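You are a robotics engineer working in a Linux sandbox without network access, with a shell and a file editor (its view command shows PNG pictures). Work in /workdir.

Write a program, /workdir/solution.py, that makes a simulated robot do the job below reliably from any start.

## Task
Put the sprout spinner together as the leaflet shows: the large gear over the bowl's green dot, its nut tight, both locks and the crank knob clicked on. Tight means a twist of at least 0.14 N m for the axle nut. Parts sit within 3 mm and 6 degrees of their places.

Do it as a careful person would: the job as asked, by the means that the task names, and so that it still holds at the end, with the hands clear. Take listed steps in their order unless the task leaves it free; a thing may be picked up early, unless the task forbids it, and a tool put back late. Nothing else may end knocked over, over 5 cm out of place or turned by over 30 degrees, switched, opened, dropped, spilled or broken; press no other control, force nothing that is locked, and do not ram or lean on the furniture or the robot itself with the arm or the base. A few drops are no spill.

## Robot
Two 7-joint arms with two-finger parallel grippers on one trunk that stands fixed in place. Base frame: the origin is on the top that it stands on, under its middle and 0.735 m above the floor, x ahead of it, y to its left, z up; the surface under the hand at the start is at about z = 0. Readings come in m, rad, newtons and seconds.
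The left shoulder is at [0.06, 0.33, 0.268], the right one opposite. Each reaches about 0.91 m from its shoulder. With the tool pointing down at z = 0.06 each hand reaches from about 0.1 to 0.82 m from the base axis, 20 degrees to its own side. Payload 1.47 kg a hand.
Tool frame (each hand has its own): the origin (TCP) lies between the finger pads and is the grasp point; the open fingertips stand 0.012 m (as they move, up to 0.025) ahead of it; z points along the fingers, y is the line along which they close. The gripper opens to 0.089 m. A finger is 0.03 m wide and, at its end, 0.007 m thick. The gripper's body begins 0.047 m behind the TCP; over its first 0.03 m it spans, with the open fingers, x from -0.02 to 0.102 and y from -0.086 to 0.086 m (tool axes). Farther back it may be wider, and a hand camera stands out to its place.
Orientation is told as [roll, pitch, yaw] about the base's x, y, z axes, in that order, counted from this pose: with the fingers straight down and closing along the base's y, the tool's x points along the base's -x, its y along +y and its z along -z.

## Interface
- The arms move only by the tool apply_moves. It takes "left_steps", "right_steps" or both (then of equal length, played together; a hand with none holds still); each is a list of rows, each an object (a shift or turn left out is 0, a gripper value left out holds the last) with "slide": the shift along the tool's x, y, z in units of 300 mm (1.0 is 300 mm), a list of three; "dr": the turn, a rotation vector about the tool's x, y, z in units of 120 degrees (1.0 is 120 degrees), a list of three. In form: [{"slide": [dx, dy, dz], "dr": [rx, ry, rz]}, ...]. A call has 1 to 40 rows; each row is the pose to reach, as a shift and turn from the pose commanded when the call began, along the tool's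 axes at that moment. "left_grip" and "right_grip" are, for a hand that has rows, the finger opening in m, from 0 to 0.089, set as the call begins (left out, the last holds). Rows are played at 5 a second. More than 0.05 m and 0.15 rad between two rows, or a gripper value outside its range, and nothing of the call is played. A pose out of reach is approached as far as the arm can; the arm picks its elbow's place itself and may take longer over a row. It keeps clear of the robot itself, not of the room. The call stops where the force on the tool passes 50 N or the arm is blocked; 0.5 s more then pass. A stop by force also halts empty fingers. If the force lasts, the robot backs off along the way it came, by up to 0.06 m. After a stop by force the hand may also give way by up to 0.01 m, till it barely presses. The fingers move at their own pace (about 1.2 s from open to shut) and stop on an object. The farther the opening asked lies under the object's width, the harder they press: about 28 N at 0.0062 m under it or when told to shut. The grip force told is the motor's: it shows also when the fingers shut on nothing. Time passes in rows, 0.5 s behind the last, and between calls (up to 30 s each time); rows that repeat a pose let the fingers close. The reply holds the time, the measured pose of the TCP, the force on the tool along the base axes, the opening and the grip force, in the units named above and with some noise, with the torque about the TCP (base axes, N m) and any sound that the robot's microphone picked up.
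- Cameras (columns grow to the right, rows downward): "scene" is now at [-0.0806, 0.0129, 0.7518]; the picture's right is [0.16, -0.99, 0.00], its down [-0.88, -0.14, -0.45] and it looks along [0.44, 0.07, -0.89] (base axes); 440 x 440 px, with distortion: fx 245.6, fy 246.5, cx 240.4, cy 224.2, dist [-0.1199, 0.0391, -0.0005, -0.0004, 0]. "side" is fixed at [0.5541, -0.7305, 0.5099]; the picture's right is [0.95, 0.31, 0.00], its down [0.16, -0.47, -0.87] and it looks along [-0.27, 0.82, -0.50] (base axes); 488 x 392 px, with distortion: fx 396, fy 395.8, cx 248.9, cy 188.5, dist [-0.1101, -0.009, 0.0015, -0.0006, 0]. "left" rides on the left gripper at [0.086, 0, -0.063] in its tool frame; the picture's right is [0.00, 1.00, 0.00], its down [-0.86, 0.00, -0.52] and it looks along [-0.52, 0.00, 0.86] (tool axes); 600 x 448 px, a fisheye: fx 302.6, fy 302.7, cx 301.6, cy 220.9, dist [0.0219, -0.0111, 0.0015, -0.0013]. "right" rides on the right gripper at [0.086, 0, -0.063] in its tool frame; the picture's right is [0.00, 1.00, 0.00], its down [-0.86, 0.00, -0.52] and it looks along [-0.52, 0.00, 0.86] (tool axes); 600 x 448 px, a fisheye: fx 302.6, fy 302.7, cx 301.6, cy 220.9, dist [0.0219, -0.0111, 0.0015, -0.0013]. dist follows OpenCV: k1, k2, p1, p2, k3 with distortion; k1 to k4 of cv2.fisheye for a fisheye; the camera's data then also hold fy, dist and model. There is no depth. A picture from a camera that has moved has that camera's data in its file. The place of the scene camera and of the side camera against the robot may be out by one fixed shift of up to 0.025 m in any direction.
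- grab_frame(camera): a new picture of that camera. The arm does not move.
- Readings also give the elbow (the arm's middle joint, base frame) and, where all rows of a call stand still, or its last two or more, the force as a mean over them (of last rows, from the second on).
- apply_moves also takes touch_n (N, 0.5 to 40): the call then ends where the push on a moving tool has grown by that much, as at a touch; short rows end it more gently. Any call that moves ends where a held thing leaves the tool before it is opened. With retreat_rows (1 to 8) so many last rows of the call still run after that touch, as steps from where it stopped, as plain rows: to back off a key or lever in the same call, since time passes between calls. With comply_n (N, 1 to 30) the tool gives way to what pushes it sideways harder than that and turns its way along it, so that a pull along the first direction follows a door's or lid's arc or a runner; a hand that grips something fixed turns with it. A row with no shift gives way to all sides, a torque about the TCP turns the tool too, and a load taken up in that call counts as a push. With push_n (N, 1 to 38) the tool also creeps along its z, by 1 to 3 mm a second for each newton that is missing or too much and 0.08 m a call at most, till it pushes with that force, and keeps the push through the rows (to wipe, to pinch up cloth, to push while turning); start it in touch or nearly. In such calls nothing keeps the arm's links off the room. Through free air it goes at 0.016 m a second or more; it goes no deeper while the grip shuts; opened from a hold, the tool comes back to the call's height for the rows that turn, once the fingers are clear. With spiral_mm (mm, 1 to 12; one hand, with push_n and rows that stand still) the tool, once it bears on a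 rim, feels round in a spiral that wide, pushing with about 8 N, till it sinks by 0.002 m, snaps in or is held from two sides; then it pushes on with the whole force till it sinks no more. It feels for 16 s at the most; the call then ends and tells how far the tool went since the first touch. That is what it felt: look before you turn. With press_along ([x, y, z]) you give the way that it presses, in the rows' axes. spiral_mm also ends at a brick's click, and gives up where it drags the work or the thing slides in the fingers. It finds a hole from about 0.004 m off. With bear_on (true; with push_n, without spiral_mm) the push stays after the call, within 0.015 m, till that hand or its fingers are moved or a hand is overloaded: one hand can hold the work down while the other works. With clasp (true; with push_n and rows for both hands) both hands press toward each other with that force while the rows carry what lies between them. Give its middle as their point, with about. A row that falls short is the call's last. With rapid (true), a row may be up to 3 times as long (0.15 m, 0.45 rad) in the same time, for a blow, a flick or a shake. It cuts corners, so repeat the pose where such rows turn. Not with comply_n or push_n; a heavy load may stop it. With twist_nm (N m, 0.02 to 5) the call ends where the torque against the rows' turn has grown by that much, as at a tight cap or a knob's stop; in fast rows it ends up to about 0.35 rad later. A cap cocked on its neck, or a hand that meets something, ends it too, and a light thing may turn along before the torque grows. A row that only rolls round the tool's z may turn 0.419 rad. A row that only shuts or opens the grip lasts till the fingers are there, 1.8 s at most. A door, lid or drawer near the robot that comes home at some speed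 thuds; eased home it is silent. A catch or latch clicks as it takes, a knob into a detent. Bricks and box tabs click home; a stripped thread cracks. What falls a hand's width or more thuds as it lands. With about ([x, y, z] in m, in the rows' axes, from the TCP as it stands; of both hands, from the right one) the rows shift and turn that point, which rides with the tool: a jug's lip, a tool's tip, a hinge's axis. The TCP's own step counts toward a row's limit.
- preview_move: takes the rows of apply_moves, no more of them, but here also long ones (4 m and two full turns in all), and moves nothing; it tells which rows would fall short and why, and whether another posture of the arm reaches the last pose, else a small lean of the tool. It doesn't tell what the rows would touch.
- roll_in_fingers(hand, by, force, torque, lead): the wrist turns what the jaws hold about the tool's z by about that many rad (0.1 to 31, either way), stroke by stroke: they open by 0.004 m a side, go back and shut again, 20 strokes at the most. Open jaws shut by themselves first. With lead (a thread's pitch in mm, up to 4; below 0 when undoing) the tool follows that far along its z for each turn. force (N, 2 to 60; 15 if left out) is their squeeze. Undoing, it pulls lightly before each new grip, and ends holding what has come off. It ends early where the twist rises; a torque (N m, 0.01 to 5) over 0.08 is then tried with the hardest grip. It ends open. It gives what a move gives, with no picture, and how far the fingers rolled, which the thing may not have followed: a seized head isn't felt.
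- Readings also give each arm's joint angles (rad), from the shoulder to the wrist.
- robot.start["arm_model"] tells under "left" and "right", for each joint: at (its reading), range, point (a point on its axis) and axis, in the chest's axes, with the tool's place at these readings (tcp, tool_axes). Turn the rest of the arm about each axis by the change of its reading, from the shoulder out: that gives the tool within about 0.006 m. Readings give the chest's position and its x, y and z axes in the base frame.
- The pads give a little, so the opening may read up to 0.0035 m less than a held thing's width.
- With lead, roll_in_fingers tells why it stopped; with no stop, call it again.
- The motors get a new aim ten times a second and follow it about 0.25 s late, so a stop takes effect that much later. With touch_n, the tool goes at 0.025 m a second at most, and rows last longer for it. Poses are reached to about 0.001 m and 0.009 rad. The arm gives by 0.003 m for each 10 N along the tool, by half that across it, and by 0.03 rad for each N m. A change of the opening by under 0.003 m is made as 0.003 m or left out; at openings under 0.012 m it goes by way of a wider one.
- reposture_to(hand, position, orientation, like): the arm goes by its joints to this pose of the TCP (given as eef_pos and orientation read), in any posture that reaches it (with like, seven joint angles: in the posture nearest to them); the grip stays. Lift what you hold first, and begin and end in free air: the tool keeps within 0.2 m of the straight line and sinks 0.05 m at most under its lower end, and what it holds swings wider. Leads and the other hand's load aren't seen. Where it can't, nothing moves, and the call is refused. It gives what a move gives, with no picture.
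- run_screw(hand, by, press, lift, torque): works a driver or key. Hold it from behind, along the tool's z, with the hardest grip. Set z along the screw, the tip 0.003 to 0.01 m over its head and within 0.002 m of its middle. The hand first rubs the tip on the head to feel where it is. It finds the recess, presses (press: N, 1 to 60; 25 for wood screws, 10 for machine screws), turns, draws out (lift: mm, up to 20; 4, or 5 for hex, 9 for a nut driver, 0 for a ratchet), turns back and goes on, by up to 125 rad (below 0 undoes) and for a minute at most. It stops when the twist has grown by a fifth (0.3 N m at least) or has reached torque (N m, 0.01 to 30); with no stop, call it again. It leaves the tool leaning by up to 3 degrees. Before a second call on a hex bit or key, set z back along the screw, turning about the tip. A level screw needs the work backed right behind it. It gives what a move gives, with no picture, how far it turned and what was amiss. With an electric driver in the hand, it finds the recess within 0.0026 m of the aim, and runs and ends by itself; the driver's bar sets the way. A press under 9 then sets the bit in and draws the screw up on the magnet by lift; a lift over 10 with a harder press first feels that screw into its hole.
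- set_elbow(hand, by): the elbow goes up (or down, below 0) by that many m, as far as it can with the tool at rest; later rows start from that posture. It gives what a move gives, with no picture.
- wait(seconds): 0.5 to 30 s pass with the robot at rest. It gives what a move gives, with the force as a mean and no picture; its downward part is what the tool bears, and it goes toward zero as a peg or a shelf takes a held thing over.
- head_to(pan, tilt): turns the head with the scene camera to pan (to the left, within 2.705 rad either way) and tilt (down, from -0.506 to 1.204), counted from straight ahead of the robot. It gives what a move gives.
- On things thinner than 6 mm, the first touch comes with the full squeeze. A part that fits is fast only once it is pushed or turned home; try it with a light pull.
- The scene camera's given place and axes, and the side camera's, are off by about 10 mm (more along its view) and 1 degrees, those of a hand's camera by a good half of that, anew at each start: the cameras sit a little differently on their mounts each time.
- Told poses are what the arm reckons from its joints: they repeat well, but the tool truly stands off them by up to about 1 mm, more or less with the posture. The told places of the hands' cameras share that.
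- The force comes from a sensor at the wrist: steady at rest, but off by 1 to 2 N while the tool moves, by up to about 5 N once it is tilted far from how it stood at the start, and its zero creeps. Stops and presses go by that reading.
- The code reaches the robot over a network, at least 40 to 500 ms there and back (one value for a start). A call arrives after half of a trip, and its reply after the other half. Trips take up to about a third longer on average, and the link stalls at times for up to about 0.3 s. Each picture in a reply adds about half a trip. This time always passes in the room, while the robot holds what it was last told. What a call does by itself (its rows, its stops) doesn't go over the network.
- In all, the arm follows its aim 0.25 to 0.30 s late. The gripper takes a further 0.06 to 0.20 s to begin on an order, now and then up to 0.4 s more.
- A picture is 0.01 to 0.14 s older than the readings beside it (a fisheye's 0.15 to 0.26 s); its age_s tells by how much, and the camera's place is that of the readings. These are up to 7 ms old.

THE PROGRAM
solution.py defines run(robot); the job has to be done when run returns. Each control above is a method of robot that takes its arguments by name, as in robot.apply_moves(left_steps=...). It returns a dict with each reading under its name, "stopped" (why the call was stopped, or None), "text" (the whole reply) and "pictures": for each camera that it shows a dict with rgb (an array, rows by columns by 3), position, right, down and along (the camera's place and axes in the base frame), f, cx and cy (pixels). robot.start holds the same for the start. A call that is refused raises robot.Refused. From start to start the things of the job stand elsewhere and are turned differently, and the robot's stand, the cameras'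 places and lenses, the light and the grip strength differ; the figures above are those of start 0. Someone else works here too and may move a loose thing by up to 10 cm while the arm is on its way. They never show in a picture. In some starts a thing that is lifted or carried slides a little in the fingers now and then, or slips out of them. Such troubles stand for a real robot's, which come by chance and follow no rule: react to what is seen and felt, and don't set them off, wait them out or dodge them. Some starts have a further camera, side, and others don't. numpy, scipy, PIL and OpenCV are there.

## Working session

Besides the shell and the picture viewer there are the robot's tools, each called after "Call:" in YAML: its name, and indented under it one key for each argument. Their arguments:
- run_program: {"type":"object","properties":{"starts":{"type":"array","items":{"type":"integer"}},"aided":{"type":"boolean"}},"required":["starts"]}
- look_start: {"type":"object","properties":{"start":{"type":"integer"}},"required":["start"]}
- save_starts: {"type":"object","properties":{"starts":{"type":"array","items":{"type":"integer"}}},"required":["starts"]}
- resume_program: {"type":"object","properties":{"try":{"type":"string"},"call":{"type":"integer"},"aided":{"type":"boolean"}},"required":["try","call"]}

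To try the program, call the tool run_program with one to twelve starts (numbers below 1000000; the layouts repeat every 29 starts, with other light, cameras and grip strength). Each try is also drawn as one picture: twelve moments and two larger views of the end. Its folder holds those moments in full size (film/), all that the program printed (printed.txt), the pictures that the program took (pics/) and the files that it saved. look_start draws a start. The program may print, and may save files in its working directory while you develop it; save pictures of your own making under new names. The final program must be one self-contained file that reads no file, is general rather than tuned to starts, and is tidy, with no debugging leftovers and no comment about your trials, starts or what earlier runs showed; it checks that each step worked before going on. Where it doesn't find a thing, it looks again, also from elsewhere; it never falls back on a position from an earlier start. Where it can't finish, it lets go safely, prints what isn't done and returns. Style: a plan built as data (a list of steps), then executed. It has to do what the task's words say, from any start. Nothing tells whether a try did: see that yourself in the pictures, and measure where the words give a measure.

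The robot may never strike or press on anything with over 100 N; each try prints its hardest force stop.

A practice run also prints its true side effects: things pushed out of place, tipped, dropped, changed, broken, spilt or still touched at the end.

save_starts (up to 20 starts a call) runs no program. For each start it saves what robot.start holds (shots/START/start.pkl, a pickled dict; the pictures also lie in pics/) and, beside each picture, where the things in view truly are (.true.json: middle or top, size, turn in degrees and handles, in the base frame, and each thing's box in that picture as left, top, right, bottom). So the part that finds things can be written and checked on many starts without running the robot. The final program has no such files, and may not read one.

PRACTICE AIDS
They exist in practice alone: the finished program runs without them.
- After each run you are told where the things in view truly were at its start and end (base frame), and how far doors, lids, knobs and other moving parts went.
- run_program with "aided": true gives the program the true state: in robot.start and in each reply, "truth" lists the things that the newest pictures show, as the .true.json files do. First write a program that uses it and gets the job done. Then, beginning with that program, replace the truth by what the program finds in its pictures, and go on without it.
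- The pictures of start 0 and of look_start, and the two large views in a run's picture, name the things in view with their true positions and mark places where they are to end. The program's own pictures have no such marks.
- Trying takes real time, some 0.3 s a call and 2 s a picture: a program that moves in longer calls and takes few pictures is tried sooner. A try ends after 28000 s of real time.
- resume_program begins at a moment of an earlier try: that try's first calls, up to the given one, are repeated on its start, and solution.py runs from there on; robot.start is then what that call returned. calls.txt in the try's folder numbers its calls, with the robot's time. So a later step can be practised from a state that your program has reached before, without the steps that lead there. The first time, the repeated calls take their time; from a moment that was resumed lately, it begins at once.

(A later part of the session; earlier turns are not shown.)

```bash
cd /workdir/dev; cat src/85_handling.py src/90_plan.py
```

```text
# ---------------------------------------------------------------- handling parts

GUARD_FORCE, LIGHT_PUSH = 6, 4
NUT_TORQUE = 0.19


@dataclass(frozen=True)
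class Seat:
    """Where and how a part is fitted: on which `host`, and `at` which place of it in millimetres.

    `heights` are those of the part's foot above the table, in millimetres: where it clears all that is mounted, where
    it may first touch, and where pushing lightly leaves it. `sweep` is how many degrees it is turned to and fro to
    find its way in, and `finish` makes it fast, which takes it down by `travel` more.
    """
    kind: Kind
    host: Kind
    at: tuple
    heights: tuple
    finish: object
    sweep: float = 0
    travel: float = 0

    def pose(self, space):
        host = levelled(space.mounted_part(self.host).pose)
        T = host @ shift(np.array([*self.at, self.heights[2]]) * MM - host[2, 3] * Z)
        return meshed(T, space.mounted_part(SMALL_GEAR).pose) if self.kind is LARGE_GEAR else T

    def site(self, space):
        return Site(self.pose(space), (self.heights[0] - self.heights[2]) * MM, self.sweep * DEG, self.finish is screw_tight)


def meshed(large, small):
    """The large gear's pose, turned so that its teeth pass between those of the small one."""
    toward = angle_about(Z, X, place_of(large - small))
    phase = (yaw_of(small) - toward) * SMALL_GEAR.teeth + (yaw_of(large) - toward - math.pi) * LARGE_GEAR.teeth
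    return large @ spin(Z, wrap(math.pi - phase) / LARGE_GEAR.teeth)


def pick_up(space, thing, arm, tool):
    kind = thing.kind
    space.travel(arm, backed(tool), [tool])
    found = fit(kind, thing.pose, [view_of(space, thing, space.snap(arm))], slack(0.7, 0.3, 1, 0.5), (4, *FINE))
    if found.quality < 0.2 or length(carry(found.pose, kind.middle) - thing.middle) > 3 * MM:
        raise Trouble(f'the {kind.name} is no longer where it was')
    tool, thing.pose = found.pose @ inverse(thing.pose) @ tool, found.pose
    arm.play([arm.tool], grip=ajar(kind))
    if arm.feel_to(tool @ shift(-0.012 * Z), 5 * MM, GUARD_FORCE) or arm.feel_to(tool, 2 * MM, GUARD_FORCE):
        space.setbacks.append((arm, backed(tool)))
        raise Trouble(f'the fingers met something on their way to the {kind.name}')
    arm.settle(tool)
    arm.set_fingers(0)
    if not -3.5 * MM < arm.gap - shut(kind) < 2.5 * MM:
        space.setbacks.append((arm, backed(tool)))
        raise Trouble(f'the fingers did not shut on the {kind.name} as they should')
    hold = inverse(arm.tool) @ thing.pose
    arm.load, arm.hold = thing, centred(kind, hold)
    if arm.feel_to(shift(LIFT * Z) @ arm.tool, 5 * MM, 2 * GUARD_FORCE):
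        raise Trouble(f'the {kind.name} does not lift')


def centred(kind, hold):
    """A part's pose in the tool, as the pads leave it: its band midway between them and flat against them."""
    band = np.array([*kind.band.at, np.mean(kind.band.z)]) * MM
    flat = unit(axis_of(hold) * [1, 0, 1])
    R = Rotation.from_rotvec(np.cross(axis_of(hold), flat)).as_matrix() @ hold[:3, :3]
    if kind.eared:
        R = turn(flat, wrap(angle_about(flat, R[:, 1], Y), math.pi)) @ R
    return pose(R, carry(hold, band) * [1, 0, 1] - R @ band)


def check_hold(space, arm, view):
    """Corrects the pose of the held part by what the hand's own camera shows of it."""
    thing = arm.load
    closing = arm.tool[:3, 1]
    axes = np.c_[np.cross(closing, axis_of(thing.pose)), closing, axis_of(thing.pose)]
    leeway = np.r_[0.7 * MM, 0.1 * MM, 4 * MM, 0.1 * DEG, 3 * DEG, 2 * DEG * (thing.kind.teeth > 0)] + 1e-6
    found = fit(thing.kind, thing.pose, [view], leeway, (12, 8, 5, *FINE), axes)
    if found.quality > PLAUSIBLE:
        thing.pose, arm.hold = found.pose, inverse(arm.tool) @ found.pose


def placings(space, arm, site):
    """The tool poses that have the held part at a site, and a cost for each."""
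    kind, grip = arm.load.kind, inverse(arm.hold)
    frames = alike(kind, site.pose)
    if kind not in (LID, LARGE_GEAR):
        frames = frames @ spin(Z, angle_about(Z, grip[:3, 1], Y))
    return frames, site.costs(space, arm.load, [arm], frames @ grip)[0]


def carry_to(space, arm, site):
    """Brings the held part to above a site, and gives the pose that it is to have there."""
    frames, costs = placings(space, arm, site)
    above = shift(site.lift * Z) @ frames @ inverse(arm.hold)
    space.reach_best([(arm, above, costs)], then=lambda tool: [shift(-site.lift * Z) @ tool, backed(tool)])
    return frames[np.argmin([arm.miss(tool) for tool in above])]


def let_go(arm):
    """Opens the fingers a little, draws the hand back along them, and opens them wide."""
    thing, arm.load = arm.load, None
    arm.set_fingers(ajar(thing.kind) if thing else min(arm.gap + 12 * MM, WIDEST))
    arm.feel_to(backed(arm.tool), 5 * MM, 2 * GUARD_FORCE)
    arm.set_fingers(WIDEST)


def put_down(space, arm, site):
    target = carry_to(space, arm, site)
    check_hold(space, arm, space.snap(arm))
    tool = target @ inverse(arm.hold)
    if not arm.feel_to(shift(6 * MM * Z) @ tool, 5 * MM, GUARD_FORCE):
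        arm.feel_to(shift(-4 * MM * Z) @ tool, 0.8 * MM, 2)
    let_go(arm)


def shift_spinner(space, motion):
    for thing in space.mounted:
        thing.pose = motion @ thing.pose


def check_host(space, host, views):
    """Corrects the place of all that is mounted by what the views show of one part; False if they do not show it there."""
    views = [view_of(space, host, view) for view in views]
    found = fit(host.kind, host.pose, views, slack(1.5, 0.1, 0.1, 0.5), (5, *FINE))
    if found.quality < PLAUSIBLE or found.share_seen < 0.15:
        return False
    shift_spinner(space, found.pose @ inverse(host.pose))
    return True


def find_spinner(space):
    """Finds the spinner anew with a free hand, by its lid if that is on and else by its bowl."""
    body = next((thing for thing in space.mounted if thing.kind is LID), space.mounted[0])
    for _ in range(2):
        views = [view_of(space, body, view) for view in look_twice(space, body)]
        found = refine(body.kind, body.pose, views, slack(3, 0.1, 0.1, 3))
        if found.quality < SURE:
            return NotImplemented
        turned = wrap(yaw_of(found.pose) - yaw_of(body.pose), math.pi)
        shift_spinner(space, pose(turn(Z, yaw_of(body.pose) + turned), place_of(found.pose)) @ inverse(levelled(body.pose)))
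        return


def slide_on(arm, seat, target):
    """Lowers the held part onto its seat, feeling for the way in where it does not go by itself."""
    def tool_at(height, angle=0):
        return shift(Z * (height - target[2, 3])) @ target @ spin(Z, angle) @ inverse(arm.hold)

    def short():
        return arm.load.pose[2, 3] - target[2, 3]

    def turn_to(angle):
        now = angle_about(Z, tool_at(0)[:3, 1], arm.tool[:3, 1])
        steps = np.linspace(0, angle - now, 11)[1:]
        arm.press(LIGHT_PUSH, list(about(place_of(target), spin(Z, steps)) @ arm.tool))

    ready = tool_at(seat.heights[1] * MM + 4 * MM)
    arm.settle(tool_at(arm.load.pose[2, 3]))
    if arm.feel_to(ready, 5 * MM, GUARD_FORCE):
        raise Trouble(f'the {seat.kind.name} met something above its seat')
    arm.settle(ready)
    arm.feel_to(tool_at(target[2, 3] - MM), MM, 3)
    turning = [functools.partial(turn_to, share * seat.sweep * DEG) for share in (0.5, 1, 0.3, -0.4, -1, 0)
               if seat.kind.teeth]
    spiral = functools.partial(arm.press, 10, spiral_mm=4)
    for tactic in [functools.partial(arm.press, LIGHT_PUSH), *turning, spiral, *turning]:
        before = short()
        tactic()
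        while short() < before - 1.5 * MM:
            before = short()
            arm.press(LIGHT_PUSH)
        if short() < 2.5 * MM:
            return
    raise Trouble(f'the {seat.kind.name} stops {short() / MM:.0f} mm short of its seat')


def rest(space, arm):
    arm.press(8)
    let_go(arm)


def click(space, arm):
    """Pushes the part till it clicks, with the shut fingertips on its top if it slides in the grip first."""
    thing, heard = arm.load, space.link.clicks
    for force in (12, 17, 21):
        if space.link.clicks == heard:
            arm.press(force)
    let_go(arm)
    if space.link.clicks == heard:
        raise Trouble(f'the {thing.kind.name} does not click')


def screw_tight(space, arm):
    nut = arm.load
    arm.load = None
    for _ in range(4):
        reply = arm.command('roll_in_fingers', hand=arm.name, by=25, lead=1.0, torque=NUT_TORQUE)
        if 'rose to the torque' in reply['text']:
            let_go(arm)
            return
    raise Trouble('the nut does not get tight')


def inspect(space, thing, seat):
    """Looks at a part that was let go of at its seat, and tells whether it sits there."""
    target = shift(-seat.travel * MM * Z) @ seat.pose(space)
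    thing.pose = pose(turn(Z, yaw_of(thing.pose)), place_of(target))
    space.mounted.append(thing)
    views = [view_of(space, thing, view) for view in look_twice(space, thing)]
    fits = []
    for height in (0, 4, 8, 12, 18):
        fits.append(refine(thing.kind, shift(height * MM * Z) @ thing.pose, views, slack(1.5, 2, 2, 5)))
    found = max(fits, key=lambda found: found.quality)
    thing.pose = found.pose
    if found.quality > PLAUSIBLE and length(place_of(found.pose - target)) < 3 * MM and tilt_of(found.pose) < 5 * DEG:
        thing.pose = pose(turn(Z, yaw_of(found.pose)), np.r_[found.pose[:2, 3], target[2, 3]])
        return True
    space.mounted.remove(thing)
    return False


def mount(space, seat):
    """Brings a part to its seat, by way of the table where it needs a new grip, and fits it."""
    thing = next_part(space, seat.kind, place_of(seat.pose(space)))
    for _ in range(4):
        locate(space, thing)
        seat_site = seat.site(space)
        arm, tool, site = next_move(space, thing, seat_site)
        pick_up(space, thing, arm, tool)
        if site is seat_site:
            break
        put_down(space, arm, site)
    else:
        raise Trouble(f'the {seat.kind.name} was put down too often')
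    target, before = carry_to(space, arm, site), seat.pose(space)
    view = space.snap(arm)
    check_hold(space, arm, view)
    if not check_host(space, space.mounted_part(seat.host), [view]):
        find_spinner(space)
        target, before = carry_to(space, arm, seat.site(space)), seat.pose(space)
    slide_on(arm, seat, seat.pose(space) @ inverse(before) @ target)
    seat.finish(space, arm)
    if not inspect(space, thing, seat):
        raise Trouble(f'the {seat.kind.name} does not sit in its place')


def recover(space):
    """Leaves both hands empty and clear, with what they held lying on the table."""
    for arm in space.arms:
        if arm.load:
            arm.feel_to(shift(max(0.135 - arm.load.bottom, 0.01) * Z) @ arm.tool, 5 * MM, 2 * GUARD_FORCE)
            sites = resting_sites(space, arm.load)
            put_down(space, arm, min(sites, key=lambda site: placings(space, arm, site)[1].min()))
        elif arm.gap < WIDEST - 2 * MM:
            let_go(arm)
# ---------------------------------------------------------------- the plan

ATTEMPTS = 5


@dataclass(frozen=True)
class Step:
    text: str
    action: object
    arguments: tuple = ()


def fitting(text, *seat, **more):
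    return Step(text, mount, (Seat(*seat, **more),))


PLAN = [
    Step('look over the table', first_look),
    Step('calibrate the hand cameras', calibrate_cameras),
    Step('find the bowl and its green dot', find_green_dot),
    fitting('basket onto the centre pin', BASKET, BOWL, (0, 0), (120, 24, 10), rest),
    fitting('drive disc onto the basket', DISC, BOWL, (0, 0), (120, 71, 64), rest),
    fitting('lid on, its axle over the green dot', LID, BOWL, (0, 0), (130, 110, 85.6), rest),
    fitting('click the first lock on', LOCK, LID, EARS[0], (125, 103, 92), click, travel=1.5),
    fitting('click the second lock on', LOCK, LID, EARS[1], (125, 103, 92), click, travel=1.5),
    fitting('small gear onto the shaft', SMALL_GEAR, LID, (0, 0), (132, 110, 90), rest, sweep=35),
    fitting('large gear onto the axle', LARGE_GEAR, LID, AXLE, (135, 115, 90), rest, sweep=8),
    fitting('screw the nut tight', NUT, LID, AXLE, (135, 115, 111), screw_tight, sweep=45, travel=6.5),
    fitting('click the knob onto the crank pin', KNOB, LARGE_GEAR, CRANK, (155, 111, 103), click, travel=1),
]


def carry_out(space, step):
    """Tries a step, clearing up after each failure, and tells whether it was done."""
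    for _ in range(ATTEMPTS):
        try:
            step.action(space, *step.arguments)
            return True
        except Trouble as trouble:
            print(f'{step.text}: {trouble}')
            recover(space)
            if isinstance(trouble, Lost):
                space.overview = photograph_table(space)
                chart_table(space)
    return False


def run(robot):
    space = Workspace(robot)
    for index, step in enumerate(PLAN):
        if not carry_out(space, step):
            print('Not done:', '; '.join(step.text for step in PLAN[index:]))
            return
    print('The spinner is put together.')
```

```bash
cd /workdir/dev; cat src/40_views.py src/50_fitting.py src/55_finding.py
```

```text
# ---------------------------------------------------------------- pictures

WOOD = np.array([0.21, -0.27])
CHROMA_BINS = np.arange(-1, 1.01, 0.02)

# How much a pixel has each colour, from its log red/green (a) and log blue/green (b) against a grey thing.
COLOURS = {
    'wood': lambda a, b: ramp(a, 0.07, 0.12) * ramp(a, 0.55, 0.42) * ramp(b, -0.08, -0.14) * ramp(b, -0.72, -0.6),
    'board': lambda a, b: ramp(b - a, 0.14, 0.22) * ramp(b - a, 0.85, 0.65) * ramp(b, -0.02, 0.04),
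    'blue': lambda a, b: ramp(b - a, 0.55, 0.95) * ramp(b, 0.15, 0.3),
    'green': lambda a, b: ramp(np.maximum(a, b), -0.1, -0.3),
    'yellow': lambda a, b: ramp(b + 1.6 * a, -0.08, -0.25) * ramp(a, -0.1, 0.05) * ramp(b, -0.15, -0.3),
    'orange': lambda a, b: ramp(a, 0.38, 0.6) * ramp(b, -0.25, -0.45) * ramp(a + 0.4 * b, 0, 0.15),
    'red': lambda a, b: ramp(a, 0.35, 0.7) * ramp(b + 0.25 * a, -0.2, 0.05),
    'white': lambda a, b: ramp(a, 0.16, 0.07) * ramp(b - a, 0.24, 0.1) * ramp(a, -0.18, -0.1),
    'black': lambda a, b: ramp(a - b, 0.5, 0.25) * ramp(a - b, -0.42, -0.26),
}


@dataclass(eq=False)
class Camera:
    """What has been learnt about a camera: how it sits off its told place, and its colour cast."""
    mount: np.ndarray = field(default_factory=pose)
    table_colours: np.ndarray = field(default_factory=lambda: np.zeros((len(CHROMA_BINS) - 1,) * 2))

    @property
    def cast(self):
        peak = np.unravel_index(ndimage.gaussian_filter(self.table_colours, 2).argmax(), self.table_colours.shape)
        return CHROMA_BINS[list(peak)] + 0.01 - WOOD


def sample(image, uv):
    uv = np.asarray(uv, np.float32)
    flat = uv.reshape(-1, uv.shape[-2], 2)
    values = cv2.remap(image, flat[..., 0], flat[..., 1], cv2.INTER_LINEAR)
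    return values.reshape(uv.shape[:-1] + image.shape[2:])


def disk(radius):
    return cv2.getStructuringElement(cv2.MORPH_ELLIPSE, (2 * round(radius) + 1,) * 2)


def told_frame(picture):
    axes = Rotation.from_matrix(np.array([picture[k] for k in ('right', 'down', 'along')]).T)
    return pose(axes.as_matrix(), picture['position'])


class View:
    """One picture, with the robot's own limbs masked out."""

    def __init__(self, picture, camera, robot_balls):
        self.camera, self.lens = camera, {k: v for k, v in picture.items() if k != 'rgb'}
        self.told = told_frame(picture)
        self.fisheye = picture.get('model') == 'fisheye'
        self.rgb = picture['rgb']
        self.smooth = cv2.GaussianBlur(self.rgb.astype(np.float32), (0, 0), 0.75)
        self.chroma = np.log((self.smooth[..., ::2] + 4) / (self.smooth[..., 1:2] + 4))
        self.robot_balls, self.maps = robot_balls, {}
        self.mask_robot()

    def mask_robot(self):
        balls, self.seen = self.robot_balls, np.ones(self.rgb.shape[:2], np.float32)
        rows, columns = np.indices(self.seen.shape)
        off_centre = np.hypot(columns - self.lens['cx'], rows - self.lens['cy']) / self.lens['f']
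        if self.fisheye:
            self.seen[(off_centre > 1.07) | (rows > 0.86 * len(rows))] = 0
        local = carry(inverse(self.frame), balls[:, :3])
        ahead = local[:, 2] > np.maximum(1.5 * balls[:, 3], 0.4 * length(local))
        sizes = 1.2 * self.lens['f'] * balls[:, 3] / (length(local) if self.fisheye else local[:, 2]) + 2
        for (u, v), size in zip(self.project(balls[ahead, :3]), sizes[ahead]):
            cv2.circle(self.seen, (round(u), round(v)), round(size), 0, -1)
        self.seen = cv2.erode(self.seen, disk(2), borderValue=0)

    @property
    def frame(self):
        return self.told @ self.camera.mount

    @property
    def eye(self):
        return place_of(self.frame)

    def project(self, points):
        local = (points - self.eye) @ self.frame[:3, :3]
        aside = np.maximum(length(local[..., :2]), 1e-9)
        angle, k = np.arctan2(aside, local[..., 2]), self.lens['dist']
        if self.fisheye:
            radius = angle * np.polyval([k[3], k[2], k[1], k[0], 1], np.minimum(angle, 1.3) ** 2)
        else:
            slope = np.tan(np.minimum(angle, 1.5))
            radius = slope * np.polyval([k[4], k[1], k[0], 1], np.minimum(slope, 1.3) ** 2)
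        focal, centre = [self.lens['f'], self.lens['fy']], [self.lens['cx'], self.lens['cy']]
        return local[..., :2] * (radius / aside)[..., None] * focal + centre

    def scale(self, point):
        """Pixels per metre at a point."""
        return self.lens['f'] / length(point - self.eye)

    def sees(self, points):
        return sample(self.seen, self.project(np.atleast_2d(points))) > 0.99

    def learn_cast(self, table_points):
        """Counts the warm colours on the table top; the commonest is the wood's."""
        chroma = sample(self.chroma, self.project(table_points))[self.sees(table_points)]
        warm = chroma[chroma[:, 0] - chroma[:, 1] > 0.3]
        self.camera.table_colours += np.histogram2d(*warm.T, [CHROMA_BINS] * 2)[0]

    def colour(self, name, closing=0):
        """A map from 0 to 1 of a colour, with notches up to `closing` pixels in radius filled."""
        if (name, closing) not in self.maps:
            if closing:
                share = cv2.morphologyEx(self.colour(name), cv2.MORPH_CLOSE, disk(closing))
            elif name == 'dark':
                light = np.log(self.smooth.max(-1) + 4)
                share = ramp(cv2.morphologyEx(light, cv2.MORPH_BLACKHAT, np.ones((71, 71))), 0.5, 1.1) * ramp(light, 4.3, 3.8)
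            elif name == 'bare':
                share = np.maximum(self.colour('wood'), self.colour('board'))
            else:
                share = COLOURS[name](*np.moveaxis(self.chroma - self.camera.cast, -1, 0))
                share *= {'white': 1 - self.colour('dark'), 'black': self.colour('dark')}.get(name, 1)
            self.maps[name, closing] = share.astype(np.float32)
        return self.maps[name, closing]

    def silhouette(self, solids, T, grow=0):
        mask = np.zeros(self.seen.shape, np.uint8)
        for solid in solids:
            uv = np.clip(self.project(carry(T, solid.rims[0].reshape(-1, 3))), -2000, 2000)
            cv2.fillConvexPoly(mask, cv2.convexHull((uv * 16).astype(np.int32)), 1, shift=4)
        return cv2.dilate(mask, disk(grow)) if grow else mask

    def without(self, hiders, window=None):
        """This view less the pixels that show any of these things, and less all outside the mouth of a `window` bowl."""
        view = copy.copy(self)
        view.seen = self.seen * self.silhouette([BOWL_MOUTH], window.pose) if window else self.seen.copy()
        for thing in hiders:
            view.seen[self.silhouette(thing.kind.solids + thing.kind.metal, thing.pose, 2) > 0] = 0
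        return view
# ---------------------------------------------------------------- fitting shapes to pictures

PROFILE_STEP = 0.5
COARSE, FINE = (10, 7, 5), (3, 2, 2, 1.5)


def solid_outline(solid, eye):
    """Points on a solid's outline as seen from the eye, and the stretch of outline that each stands for."""
    rims, outs = solid.rims
    facing = dot(outs + Z * (solid.r[0] - solid.r[1]) / (solid.z[1] - solid.z[0]), eye - rims[0])
    points, stretches = [], []
    for rim, end_shows in zip(rims, (eye[2] < rims[0, 0, 2], eye[2] > rims[1, 0, 2])):
        on_outline = (facing > 0) != end_shows
        points.append(rim[on_outline])
        stretches.append((np.roll(rim, -1, 0) - np.roll(rim, 1, 0))[on_outline] / 2)
    count = math.ceil(math.sqrt(solid.z[1] - solid.z[0]))
    for i in np.flatnonzero((facing > 0) != np.roll(facing > 0, 1)):
        low, high = rims[:, i] + (rims[:, i - 1] - rims[:, i]) * facing[i] / (facing[i] - facing[i - 1])
        points.append(low + (high - low) * (np.arange(count)[:, None] + 0.5) / count)
        stretches.append(np.tile((high - low) / count, (count, 1)))
    return np.concatenate(points), np.concatenate(stretches)


class Edges:
    """Where a part at a given pose should show edges in a view, and where the picture has them.

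    A wide search takes only the outline. A narrow one adds the rings, with real teeth in place of a gear's outline.
    """

    def __init__(self, kind, T, view, reach):
        eye = carry(inverse(T), view.eye)
        rings = [ring for ring in kind.rings if reach <= 4 and (
            not ring.teeth or reach <= 3 and unit(eye - ring.centre)[2] * (1 if ring.z else -1) > 0.45)]
        solids = kind.solids[any(ring.teeth for ring in rings):]
        pieces = [(*solid_outline(s, eye), s.rims[0].mean((0, 1)), True) for s in solids]
        pieces += [(*ring.outline, ring.centre, False) for ring in rings]
        points, stretches = (np.concatenate([piece[i] for piece in pieces]) for i in (0, 1))
        centres, outer = (np.repeat([piece[i] for piece in pieces], [len(piece[0]) for piece in pieces], 0) for i in (2, 3))
        uv, ahead, inside = view.project(carry(T, np.stack([points, points + 0.01 * stretches, centres])))
        normal = unit((ahead - uv)[:, ::-1] * [1, -1])
        normal *= np.where(dot(normal, uv - inside) < 0, -1, 1)[:, None]
        shows = sample(view.silhouette(kind.solids, T), uv + 2 * normal) == 0
        shows[~outer] = kind.shows(points[~outer], eye)
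        keep = shows & (sample(view.seen, uv) > 0.99)
        self.view, self.points = view, carry(T, points[keep])
        self.uv, self.normal, self.outer = uv[keep], normal[keep], outer[keep]
        self.pixels, self.expected = 100 * length(ahead - uv)[keep], 100 * length(ahead - uv)[shows].sum()
        self.teeth = bool(kind.teeth)
        self.colour = view.colour(kind.colour, round(4 * MM * view.scale(place_of(T))) * self.teeth)

    def evidence(self, contrast, step):
        """How much like the part's edge it is, if the picture has this contrast and its colour ends this much."""
        sharp = contrast / (contrast + 0.12)
        return np.where(self.outer[:, None], 0.8 * step if self.teeth else sharp * (0.35 + 0.9 * np.maximum(step, -0.3)), sharp)

    def slid(self, shifts, blur):
        """The evidence for all edges together, within `blur` pixels, after each of these shifts in the picture."""
        inner, outer = (self.uv[:, None] + side * blur * self.normal[:, None] + shifts for side in (-1, 1))
        a, b = sample(self.view.smooth, inner), sample(self.view.smooth, outer)
        contrast = length(a - b) / ((a + b).mean(-1) + 60)
        return self.pixels @ self.evidence(contrast, sample(self.colour, inner) - sample(self.colour, outer))

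    def search(self, reach):
        along = np.arange(-reach - 3, reach + 3.01, PROFILE_STEP)
        uv = self.uv[:, None] + along[:, None] * self.normal[:, None]
        aside = self.normal[:, None, ::-1] * [1, -1]
        rgb = sum(sample(self.view.smooth, uv + k * aside) for k in (-1.2, 0, 1.2)) / 3
        slope = length(rgb[:, 7:-5] - rgb[:, 5:-7]) / (rgb.mean((1, 2))[:, None] + 30)
        step = -ndimage.gaussian_filter1d(sample(self.colour, uv), 3, axis=1, order=1)[:, 6:-6] * 8
        signal = np.where(self.outer[:, None] & self.teeth, step, slope)
        evidence = self.evidence(slope, step) * (signal >= ndimage.maximum_filter1d(signal, 3, axis=1))
        along, rows = along[6:-6], np.arange(len(uv))
        best = np.clip(np.argmax(evidence * np.exp(-0.5 * (along / reach) ** 2), 1), 1, len(along) - 2)
        before, peak, after = (signal[rows, best + k] for k in (-1, 0, 1))
        between = np.clip(0.5 * (after - before) / np.maximum(2 * peak - before - after, 1e-6), -1, 1)
        self.offset = along[best] + PROFILE_STEP * between
        self.strength = np.maximum(evidence[rows, best], 0)
        self.match = self.strength * np.exp(-0.5 * (self.offset / 1.2) ** 2)

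    def gradient(self):
        """Pixels that each edge point moves outward for each metre that it moves along the base axes."""
        moved = self.view.project(self.points + 1e-5 * np.eye(3)[:, None])
        return dot(moved - self.uv, self.normal).T / 1e-5


@dataclass
class Fit:
    pose: np.ndarray
    quality: float = 0.0
    share_seen: float = 0.0


def slack(across, up=0.0, tilt=0.0, yaw=0.0):
    """How far a guess may be off, in millimetres and degrees."""
    return np.array([across * MM, across * MM, up * MM, tilt * DEG, tilt * DEG, yaw * DEG]) + 1e-6


def fit(kind, guess, views, leeway, reaches=COARSE + FINE, axes=np.eye(3), camera=None):
    """Moves a part from the guess, within a leeway along and about `axes`, till its edges lie on those in the views.

    `reaches` are the pixels searched in each round. A `camera`, if given, has its mount fitted too.
    """
    pivot = carry(guess, kind.middle)
    prior = block_diag(axes, axes, np.eye(6)) / np.r_[leeway, [4 * MM] * 3, [0.01] * 3]
    prior = prior @ prior.T
    state, result = np.r_[np.zeros(6), untwist(camera.mount) if camera else np.zeros(6)], Fit(guess)
    for reach in reaches:
        edges = [Edges(kind, result.pose, view, reach) for view in views]
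        found = [e for e in edges if len(e.points)]
        if not found:
            return Fit(guess)
        jacobian = []
        for e in found:
            e.search(reach)
            g, lens = e.gradient(), e.view.frame[:3, :3]
            own = np.c_[g, np.cross(e.points - carry(result.pose, kind.middle), g)]
            mount = -np.c_[g @ lens, np.cross(e.points - e.view.eye, g) @ lens]
            jacobian.append(np.c_[own, mount * (e.view.camera is camera)])
        jacobian = np.concatenate(jacobian)
        offset, strength, pixels, match = (np.concatenate([getattr(e, name) for e in found])
                                           for name in ('offset', 'strength', 'pixels', 'match'))
        change = np.zeros(12)
        for spread in (reach, reach / 2.5, reach / 5):
            weight = strength ** 2 * pixels / 3 / (1 + ((offset - jacobian @ change) / spread) ** 2)
            change = np.linalg.solve(jacobian.T * weight @ jacobian + prior, jacobian.T * weight @ offset - prior @ state)
        state += change
        if camera:
            camera.mount = twist(state[6:])
        result = Fit(about(pivot, twist(state[:6])) @ guess, match @ pixels / pixels.sum(),
                     pixels.sum() / sum(e.expected for e in edges))
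    return result


def scan(kind, guesses, views, step, reach=4):
    """Slides each guess over the table, by up to eight steps, and gives the pose whose edges suit the pictures best."""
    offsets = step * np.array([(x, y, 0) for x in range(-8, 9) for y in range(-8, 9) if math.hypot(x, y) <= 8])
    best = Fit(guesses[0])
    for T in guesses:
        middle, evidence, pixels = carry(T, kind.middle), np.zeros(len(offsets)), 1
        for view in views:
            edges = Edges(kind, T, view, reach)
            if len(edges.points):
                shifts = view.project(middle + offsets) - view.project(middle)
                evidence += edges.slid(shifts, max(0.8 * step * view.scale(middle), 1))
                pixels += edges.pixels.sum()
        if evidence.max() / pixels > best.quality:
            best = Fit(shift(offsets[evidence.argmax()]) @ T, evidence.max() / pixels)
    return best.pose


def spot_contrast(view, centre, radius):
    """How much a spot differs in colour from most of what lies round it."""
    around = heading(circle(12))[:, :2] * radius * view.scale(centre)
    inner, outer = (sample(view.smooth, view.project(centre) + k * around) for k in (0.35, 1.9))
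    return view.sees(centre)[0] * np.percentile(length(np.log((inner.mean(0) + 20) / (outer + 20))), 35)


def turned_to_marks(kind, T, views):
    """Of the turns of a part that look alike but for its marks, the one that shows them."""
    return max(T @ spin(Z, circle(kind.teeth or 2)), key=lambda option: sum(
        spot_contrast(view, carry(option, mark[:3]), mark[3]) for view in views for mark in np.array(kind.marks) * MM))


def turned_to_ears(kind, T, views):
    angles = circle(180)
    points = carry(T, 0.093 * heading(angles) + Z * kind.rings[0].z * MM)
    colour = sum(sample(view.colour(kind.colour) * view.seen, view.project(points)) for view in views)
    colour = ndimage.gaussian_filter1d(colour, 2, mode='wrap')
    return T @ spin(Z, angles[np.argmax(colour * np.roll(colour, 90))])
# ---------------------------------------------------------------- finding parts

SEARCH_CELL = 0.004
BOARD_TOP = 0.01


def search_grid(low, high, z):
    xs, ys = (np.arange(a, b, SEARCH_CELL) for a, b in zip(low[:2], high[:2]))
    return np.stack(np.broadcast_arrays(xs[:, None], ys, z), -1)


def disk_mean(image, inner, outer):
    """The mean of a map on the search grid over a ring round each cell."""
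    steps = np.arange(-math.ceil(outer / SEARCH_CELL), math.ceil(outer / SEARCH_CELL) + 1) * SEARCH_CELL
    radii = np.hypot(steps[:, None], steps)
    kernel = ((radii >= inner) & (radii <= outer)).astype(np.float32)
    return cv2.filter2D(image, -1, kernel / kernel.sum(), borderType=cv2.BORDER_CONSTANT)


def sightings(kind, views, low, high, height=None):
    """Places that show a patch of the part's colour and size on bare table, as (likeness, place), the best first."""
    grid = search_grid(low, high, height or (0.015 if kind.height < 0.05 else 0.8 * kind.height))
    outside = kind.extent + 3 * MM if kind.small else kind.radius + 0.01
    total, weights = 0, 0
    for view in views:
        uv = view.project(grid)
        visible = sample(view.seen, uv)
        own, bare = (sample(view.colour(name), uv) * visible for name in (kind.colour, 'bare'))
        seen, seen_around = disk_mean(visible, 0, 0.85 * kind.radius), disk_mean(visible, outside, outside + 0.012) + 1e-3
        inside = disk_mean(own, 0, 0.85 * kind.radius) / np.maximum(seen, 0.5)
        own, bare = (disk_mean(share, outside, outside + 0.012) / seen_around for share in (own, bare))
        weight = seen * (0.4 / length(grid - view.eye)) ** 4
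        total += weight * inside * (1 - own) * (0.15 + 0.85 * bare ** 2)
        weights += weight
    likeness = ndimage.gaussian_filter(total / (weights + 0.05), 0.7)
    peaks = (likeness == ndimage.maximum_filter(likeness, round(2 * kind.extent / SEARCH_CELL))) & (likeness > 0.03)
    return sorted(zip(likeness[peaks], grid[peaks]), key=lambda sighting: -sighting[0])


def find_boards(views, low, high):
    grid = search_grid(low, high, BOARD_TOP)
    total, weights = 0, 0
    for view in views:
        uv = view.project(grid)
        board, wood, seen = (sample(image, uv) for image in (view.colour('board'), view.colour('wood'), view.seen))
        weight = seen * (0.4 / length(grid - view.eye)) ** 4
        total, weights = total + weight * board, weights + weight * np.maximum(wood + board, 0.6)
    patches = cv2.morphologyEx(np.uint8(total / (weights + 0.02) > 0.5), cv2.MORPH_OPEN, disk(2))
    boards = []
    for outline in cv2.findContours(cv2.morphologyEx(patches, cv2.MORPH_CLOSE, disk(8)), cv2.RETR_EXTERNAL,
                                    cv2.CHAIN_APPROX_SIMPLE)[0]:
        if cv2.contourArea(outline) * SEARCH_CELL ** 2 > 0.02:
            centre, size, angle = cv2.minAreaRect(outline[..., ::-1].copy())
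            shape = rod(0, BOARD_TOP / MM, 0.5, core=tuple((np.array(size) + 1) * SEARCH_CELL / MM / 2))
            boards.append(Thing(Kind('board', 'board', (shape,)),
                                pose(turn(Z, angle * DEG), np.r_[low[:2] + np.array(centre) * SEARCH_CELL, 0])))
    return boards


def board_distance(boards, places):
    """How far places lie outside the nearest board; less than zero on one."""
    distance = np.full(np.shape(places)[:-1], np.inf)
    for board in boards:
        shape = board.kind.solids[0]
        beyond = abs(carry(inverse(board.pose), places)[..., :2]) - np.array(shape.core) * MM
        distance = np.minimum(distance, length(np.maximum(beyond, 0)) + np.minimum(beyond.max(-1), 0))
    return distance


def ground_at(boards, places):
    return BOARD_TOP * (board_distance(boards, places) < 0)


def resting_pose(kind, R, place, ground):
    """The part, turned by R, with its middle over the place and its lowest point on the ground."""
    T = pose(R, place - R @ kind.middle)
    return shift(Z * (ground - Thing(kind, T).bottom)) @ T


def attitude(tilt, azimuth):
    return turn(Z, azimuth) @ turn(Y, tilt)


def implausibility(kind, T, boards):
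    """From 0 to 1: how far a pose is from lying on the table, on a board, or over the edge of one."""
    skin = carry(T, kind.skin[:, :3])
    outside = board_distance(boards, skin)
    sunk = (BOARD_TOP * (outside < -4 * MM) - skin[:, 2]).max()
    afloat = (skin[:, 2] - BOARD_TOP * (outside < 4 * MM)).min()
    leaning = abs(wrap(tilt_of(T), math.pi / 2)) * (abs(outside).min() > 4 * MM)
    return max(ramp(max(sunk, afloat), 2 * MM, 8 * MM), 0.7 * ramp(leaning, 10 * DEG, 25 * DEG))


def coverage(kind, T, view):
    """The share of a part's outline that is filled with its colour."""
    shape = view.silhouette(kind.solids, T) * view.seen
    return (view.colour(kind.colour) * shape).sum() / (shape.sum() + 30)


def refine(kind, T, views, leeway):
    """A close fit from a rough one, with the part turned the right way about its axis."""
    if kind.eared:
        T = turned_to_ears(kind, T, views)
    if kind is not LARGE_GEAR:
        T = fit(kind, T, views, leeway, (4, 4) if kind.small else (8, 6, 4)).pose
    if kind.teeth:
        T = scan(kind, T @ spin(Z, circle(5) / kind.teeth), views, 0.8 * MM, 3)
    found = fit(kind, T, views, leeway, (3, *FINE))
    if kind.marks:
        found.pose = turned_to_marks(kind, found.pose, views)
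    found.quality *= 0.5 + 0.5 * ramp(max(coverage(kind, found.pose, view) for view in views), 0.2, 0.6)
    found.quality *= ramp(found.share_seen, 0.1, 0.6)
    return found


def rough_poses(kind, place, views, boards):
    """The likeliest poses of a part near a place, for each way in which it might lie, and whether it leans."""
    step = (1.2 if kind.small else 2.5) * MM

    def best(tilts, azimuths, ground):
        return scan(kind, [resting_pose(kind, attitude(tilt * DEG, azimuth), place, ground)
                           for tilt in tilts for azimuth in azimuths], views, step)

    by_edge = abs(board_distance(boards, place)) < kind.extent + 0.012
    for ground in (0, BOARD_TOP) if by_edge else (ground_at(boards, place),):
        level = [best([tilt], [0], ground) for tilt in ([0] if kind is BOWL else [0, 180])]
        if kind.small:
            lying = best([90], circle(24), ground)
            level += [lying, scan(kind, [lying @ about(kind.middle, spin(X, math.pi))], views, step)]
        yield from itertools.product(level, (False, True))
    if by_edge and kind.small:
        yield from ((best(tilts, circle(12), 0), True) for tilts in ((25, 45), (135, 155), (75,), (105,)))
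    elif by_edge:
        away = circle(24)[np.argmax(board_distance(boards, place + 0.01 * heading(circle(24))))]
        yield from ((best([math.degrees(BOARD_TOP / (span * kind.radius))], [away], 0), True) for span in (1.1, 1.7))


def recognise(kind, place, views, boards):
    """The best fit of a part near a place. Its quality also counts how well the part would be supported."""
    fits = []
    for guess, leaning in rough_poses(kind, place, views, boards):
        fits.append(refine(kind, guess, views, slack(3, 3 * leaning, 10 * leaning, 10)))
        fits[-1].quality *= (1 - 0.12 * leaning) * (1 - 0.4 * implausibility(kind, fits[-1].pose, boards))
    return max(fits, key=lambda found: found.quality)


def hole_evidence(kind, T, views):
    """Above zero where the ends in view show the bore at the part's foot, below zero where at its top."""
    evidence = 0
    for view, (end, outward) in itertools.product(views, ((0, -1), (kind.height, 1))):
        facing = outward * unit(carry(inverse(T), view.eye) - end * Z)[2]
        rings = [carry(T, end * Z + radius * heading(circle(16))) for radius in (1.5 * MM, 3 * MM, 6.3 * MM)]
        if facing > 0.45 and view.sees(rings[2]).all():
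            light = np.log(sample(view.smooth, view.project(np.array(rings)))[..., 0] + 8)
            darker = np.median(light[2]) - np.percentile(light[:2], 30)
            evidence -= outward * facing * np.clip(darker / 0.25 - 1, -1, 1)
    return evidence
```

```bash
cd /workdir/dev; cat mock.py t40.py t41.py rec.py build.py S.py ed.py; ls /workdir; ls /workdir/* -d
```

```text
"""Kinematic stand-in for the robot: plays rows with a nominal-posture IK, returns the start pictures."""
import numpy as np, pickle
class Refused(Exception): pass
class Mock:
    Refused=Refused
    def __init__(s,G,st):
        s.G=G; s.start=st; s.r={k:v for k,v in st.items() if k not in('pictures','arm_model')}; s.t=0
        s.c={h:G['Chain'](st['arm_model'][h],st['chest position'],st['chest axes']) for h in('left','right')}
        s.lens={h:np.linalg.inv(s.tool(h))@G['told_frame'](st['pictures'][h]) for h in s.c}
    def tool(s,h):
        G=s.G; return G['pose'](G['Rotation'].from_euler('xyz',s.r[h+'_orientation']).as_matrix()@G['FINGERS_DOWN'],s.r[h+'_eef_pos'])
    def preview_move(s,**k): return {'text':'every row is in reach'}
    def apply_moves(s,**k):
        G=s.G; s.r=dict(s.r)
        for h in s.c:
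            if h+'_steps' not in k: continue
            T0=s.tool(h); q=np.array(s.r[h+'_joint angles']); last=np.zeros(6); rows=k[h+'_steps']; assert 1<=len(rows)<=40
            for row in rows:
                v=np.r_[np.array(row['slide'])*.3,np.array(row['dr'])*np.radians(120)]
                if np.linalg.norm((v-last)[:3])>.05 or np.linalg.norm((v-last)[3:])>.15: raise Refused(f'row too long {v-last}')
                last=v; T=T0@G['twist'](v); q2=s.c[h].posture(T); q=q if q2 is None else q2
            s.r[h+'_joint angles']=q.tolist(); s.r[h+'_eef_pos']=T[:3,3].tolist(); s.r[h+'_orientation']=G['Rotation'].from_matrix(T[:3,:3]@G['FINGERS_DOWN']).as_euler('xyz').tolist()
            if h+'_grip' in k: s.r[h+'_finger_gap']=k[h+'_grip']
            s.r['time']+=len(rows)*.2+.7
        s.r['text']=''; return s.r
    def reposture_to(s,hand,position,orientation,like):
        s.r=dict(s.r); h=hand; s.r['time']+=abs(np.array(like)-s.r[h+'_joint angles']).max()/.8+.5
        s.r[h+'_joint angles']=like; s.r[h+'_eef_pos']=position; s.r[h+'_orientation']=orientation; s.r['text']=''; return s.r
    def grab_frame(s,camera):
        p=dict(s.start['pictures'][camera]); return {'pictures':{camera:p},'truth':s.start.get('truth')}
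exec(open('/workdir/dev/S.py').read())
from mock import Mock
import traceback
G=globals()
BYNAME={k.name:k for k in PARTS}
class M(Mock):
    def apply_moves(s,**k):
        r=Mock.apply_moves(s,**k); r['stopped']=None
        for h in s.c:
            if k.get(h+'_grip')==0: r[h+'_finger_gap']=s.width
        return r
    def reposture_to(s,**k): r=Mock.reposture_to(s,**k); r['stopped']=None; return r
    def grab_frame(s,camera): return Mock.grab_frame(s,camera)
def world(n):
    d=pickle.load(open(f'/tmp/world_{n}.pkl','rb')); m=M(G,d['st']); w=Workspace(m)
    w.parts=[Thing(BYNAME[k],T) for k,T in d['parts']]; w.boards=[Thing(Kind('board','board',(rod(0,10,.5,core=c),)),T) for c,T in d['boards']]
    w.room=Room.__new__(Room); w.room.heights,w.room.table=d['heights'],d['table']
    w.room.field=(ndimage.distance_transform_edt(d['heights'][...,None]<=np.arange(0,TALLEST+.2,CELL))-.5)*CELL
    w.mounted=[next(t for t in w.parts if t.kind is BOWL)]
    return m,w
class FV:
    def __init__(s,arm): s.eye=place_of(arm.tool@arm.lens)
Workspace.snap=lambda w,arm: FV(arm)
def view_of(space,thing,view): return view
def locate(space,thing): look_twice(space,thing); space.link.robot.width=shut(thing.kind)
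def fit(kind,T,*a,**k): return Fit(T,.5,1)
def slide_on(arm,seat,target): arm.go(target@inverse(arm.hold))
def inspect(space,thing,seat): space.mounted.append(thing); look_twice(space,thing); return True
def lean(kind,G): return f'{math.atan2(-(G[:3,2]@np.cross(G[:3,1],Z)),-G[2,2])/DEG:.0f}'
nm=next_move
def next_move(space,thing,seat):
    t0=time.time(); arm,tool,site=nm(space,thing,seat); g=inverse(thing.pose)@tool; k=thing.kind
    c=carry(inverse(g),np.array([*k.band.at,np.mean(k.band.z)])*MM)
    OUT.append(f"{k.name[:5]}:{arm.name[0]} a{lean(k,g)} u{c[0]*1000:.0f} d{(fingertip(shut(k))-c[2])*1000:.0f} t{tilt_of(tool@spin(X,math.pi))/DEG:.0f}"+('' if site is seat else f' RELAY{tilt_of(site.pose)/DEG:.0f}')+(f' [{time.time()-t0:.0f}s]' if time.time()-t0>3 else ''))
    return arm,tool,site
if __name__=='__main__':
  for n in map(int,sys.argv[1:]):
    m,w=world(n); OUT=[]; t0=time.time()
    for step in PLAN[3:]:
        seat=copy.copy(step.arguments[0]); up=seat.finish is screw_tight
        for a in range(3):
            try:
                fin=seat.finish; s2=Seat(seat.kind,seat.host,seat.at,seat.heights,rest,seat.sweep,seat.travel)
                object.__setattr__(s2,'site',seat.site); mount(w,s2); break
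            except Trouble as e:
                OUT.append(f'!!{e}'); recover(w)
        else: break
    print(n,f'sim {m.r["time"]:.0f} cpu {time.time()-t0:.0f}',' | '.join(OUT), 'setbacks',len(w.setbacks))
import sys; args=sys.argv[1:]; sys.argv=sys.argv[:1]; __name__='x'
exec(open('/workdir/dev/t40.py').read())
n,upto=int(args[0]),int(args[1])
m,w=world(n); OUT=[]
for step in PLAN[3:upto]:
    seat=step.arguments[0]; th=next_part(w,seat.kind,place_of(seat.pose(w))); th.pose=shift(-seat.travel*MM*Z)@seat.pose(w); w.mounted.append(th)
seat=PLAN[upto].arguments[0]; th=next_part(w,seat.kind,place_of(seat.pose(w))); k=th.kind
print(k.name,th.middle,tilt_of(th.pose)/DEG,'bottom',th.bottom,'seat',place_of(seat.pose(w)))
Gs,hc=grips(k); here,tools=Site(th.pose).table(w,th); site=seat.site(w); there,t2=site.table(w,th)
def desc(g):
    c=carry(inverse(g),np.array([*k.band.at,np.mean(k.band.z)])*MM); return f"a{lean(k,g)} u{c[0]*1000:.0f} d{(fingertip(shut(k))-c[2])*1000:.1f}"
for a in (0,1):
    tot=here[a]+there[a]+hc; idx=list(np.argsort(np.minimum(here[a],20)+np.minimum(there[a],20)+hc)[:4])+[i for i,g in enumerate(Gs) if desc(g).replace('-0','0').startswith('a0 u0')][:4]
    for i in idx: print(w.arms[a].name,desc(Gs[i]),f'hold {hc[i]:.2f} here {here[a,i]:.2f} (hand {hand_cost(w,th,tools[a,i][None])[0]:.2f}) there {there[a,i]:.2f} (hand {hand_cost(w,th,t2[a,i][None])[0]:.2f})',w.arms[a].chain.postures(tools[a,i][None])[0].round(2),w.arms[a].chain.postures(t2[a,i][None])[0].round(2))
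import pickle as _pickle, time as _time, os as _os, builtins as _builtins
_log = open('log.txt', 'w', buffering=1)
def log(*a): _builtins.print(*a, file=_log)


class Recorder:
    """Practice only: logs every call and keeps every picture with the readings beside it."""
    def __init__(self, robot):
        self.robot, self.Refused, self.start, self.n = robot, robot.Refused, robot.start, 0
        self.last, self.tag, self.shots, self.t0 = robot.start, '', 0, _time.time()
        self.calls = open('calls.pkl', 'wb')
    def __getattr__(self, name):
        def call(**k):
            short = {a: (len(v) if a.endswith('steps') else np.round(v, 4).tolist() if not isinstance(v, (str, bool)) else v) for a, v in k.items() if a not in ('position', 'orientation', 'like')}
            self.n += 1
            try: r = getattr(self.robot, name)(**k)
            except self.Refused as e:
                log(f'  #{self.n} REFUSED', name, short, e); _pickle.dump((self.n, name, k, str(e)), self.calls); self.calls.flush(); raise
            _pickle.dump((self.n, name, k, {a: v for a, v in r.items() if a != 'pictures'}), self.calls); self.calls.flush()
            if name == 'grab_frame':
                self.shots += 1
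                _pickle.dump({'pic': r['pictures'][k['camera']], 'cam': k['camera'], 'truth': r.get('truth'), 'tag': self.tag,
                              'read': {a: v for a, v in self.last.items() if a not in ('pictures', 'arm_model')}}, open(f'v{self.n:04d}.pkl', 'wb'))
                log(f'  #{self.n} snap {k["camera"]} {self.tag}')
            elif name == 'preview_move':
                if 'every row' not in r['text']: log(f'  #{self.n} preview', short, r['text'][:400].replace('\n', ' | '))
            else:
                self.last = r; h = k.get('hand') or ('left' if 'left_steps' in k else 'right')
                known = ('time', 'chest', 'head pan', 'left_', 'right_', 'stops so far', 'left joints allow', 'right joints allow')
                extra = [l for l in r['text'].split('\n') if not l.startswith(known)]
                f = lambda a, s=1, d=1: np.round(np.array(r[h + '_' + a]) * s, d).tolist()
                log(f'  #{self.n} t={r["time"]:.1f} w={_time.time() - self.t0:.0f} {name[:6]} {short} p{f("eef_pos", 1000)} F{f("contact_force")} M{f("moment", 1, 2)} gap {f("finger_gap", 1000)} q{f("joint angles", 1, 2)}', *extra)
            return r
        return call
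import sys,glob,os
def source(extra=()):
    files=sorted(glob.glob('/workdir/dev/src/[0-9]*.py'))
    return '\n\n'.join(open(f).read() for f in files+list(extra))
if __name__=='__main__':
    s=source(sys.argv[1:]); open('/workdir/solution.py','w').write(s); compile(s,'solution.py','exec'); print(len(s.split('\n')),'lines')
import glob as _g
for _f in sorted(_g.glob('/workdir/dev/src/[0-9]*.py')): exec(compile(open(_f).read(),_f,'exec'))
import pickle, sys, time, glob, os
np.set_printoptions(precision=3,suppress=True,linewidth=220)
def start(s): return pickle.load(open(f'/workdir/shots/{s}/start.pkl','rb'))
def sub(p,a,b,n=1):
    p='/workdir/dev/'+p; s=open(p).read(); assert s.count(a)>=1,(p,a); open(p,'w').write(s.replace(a,b) if n==0 else s.replace(a,b,n))
def cut(p,a,b,new):
    p='/workdir/dev/'+p; s=open(p).read(); i=s.index(a); j=s.index(b,i+1) if b else len(s); open(p,'w').write(s[:i]+new+s[j:])
dev
log.txt
pics
runs
shots
solution.py
start0
view
/workdir/dev
/workdir/log.txt
/workdir/pics
/workdir/runs
/workdir/shots
/workdir/solution.py
/workdir/start0
/workdir/view
```

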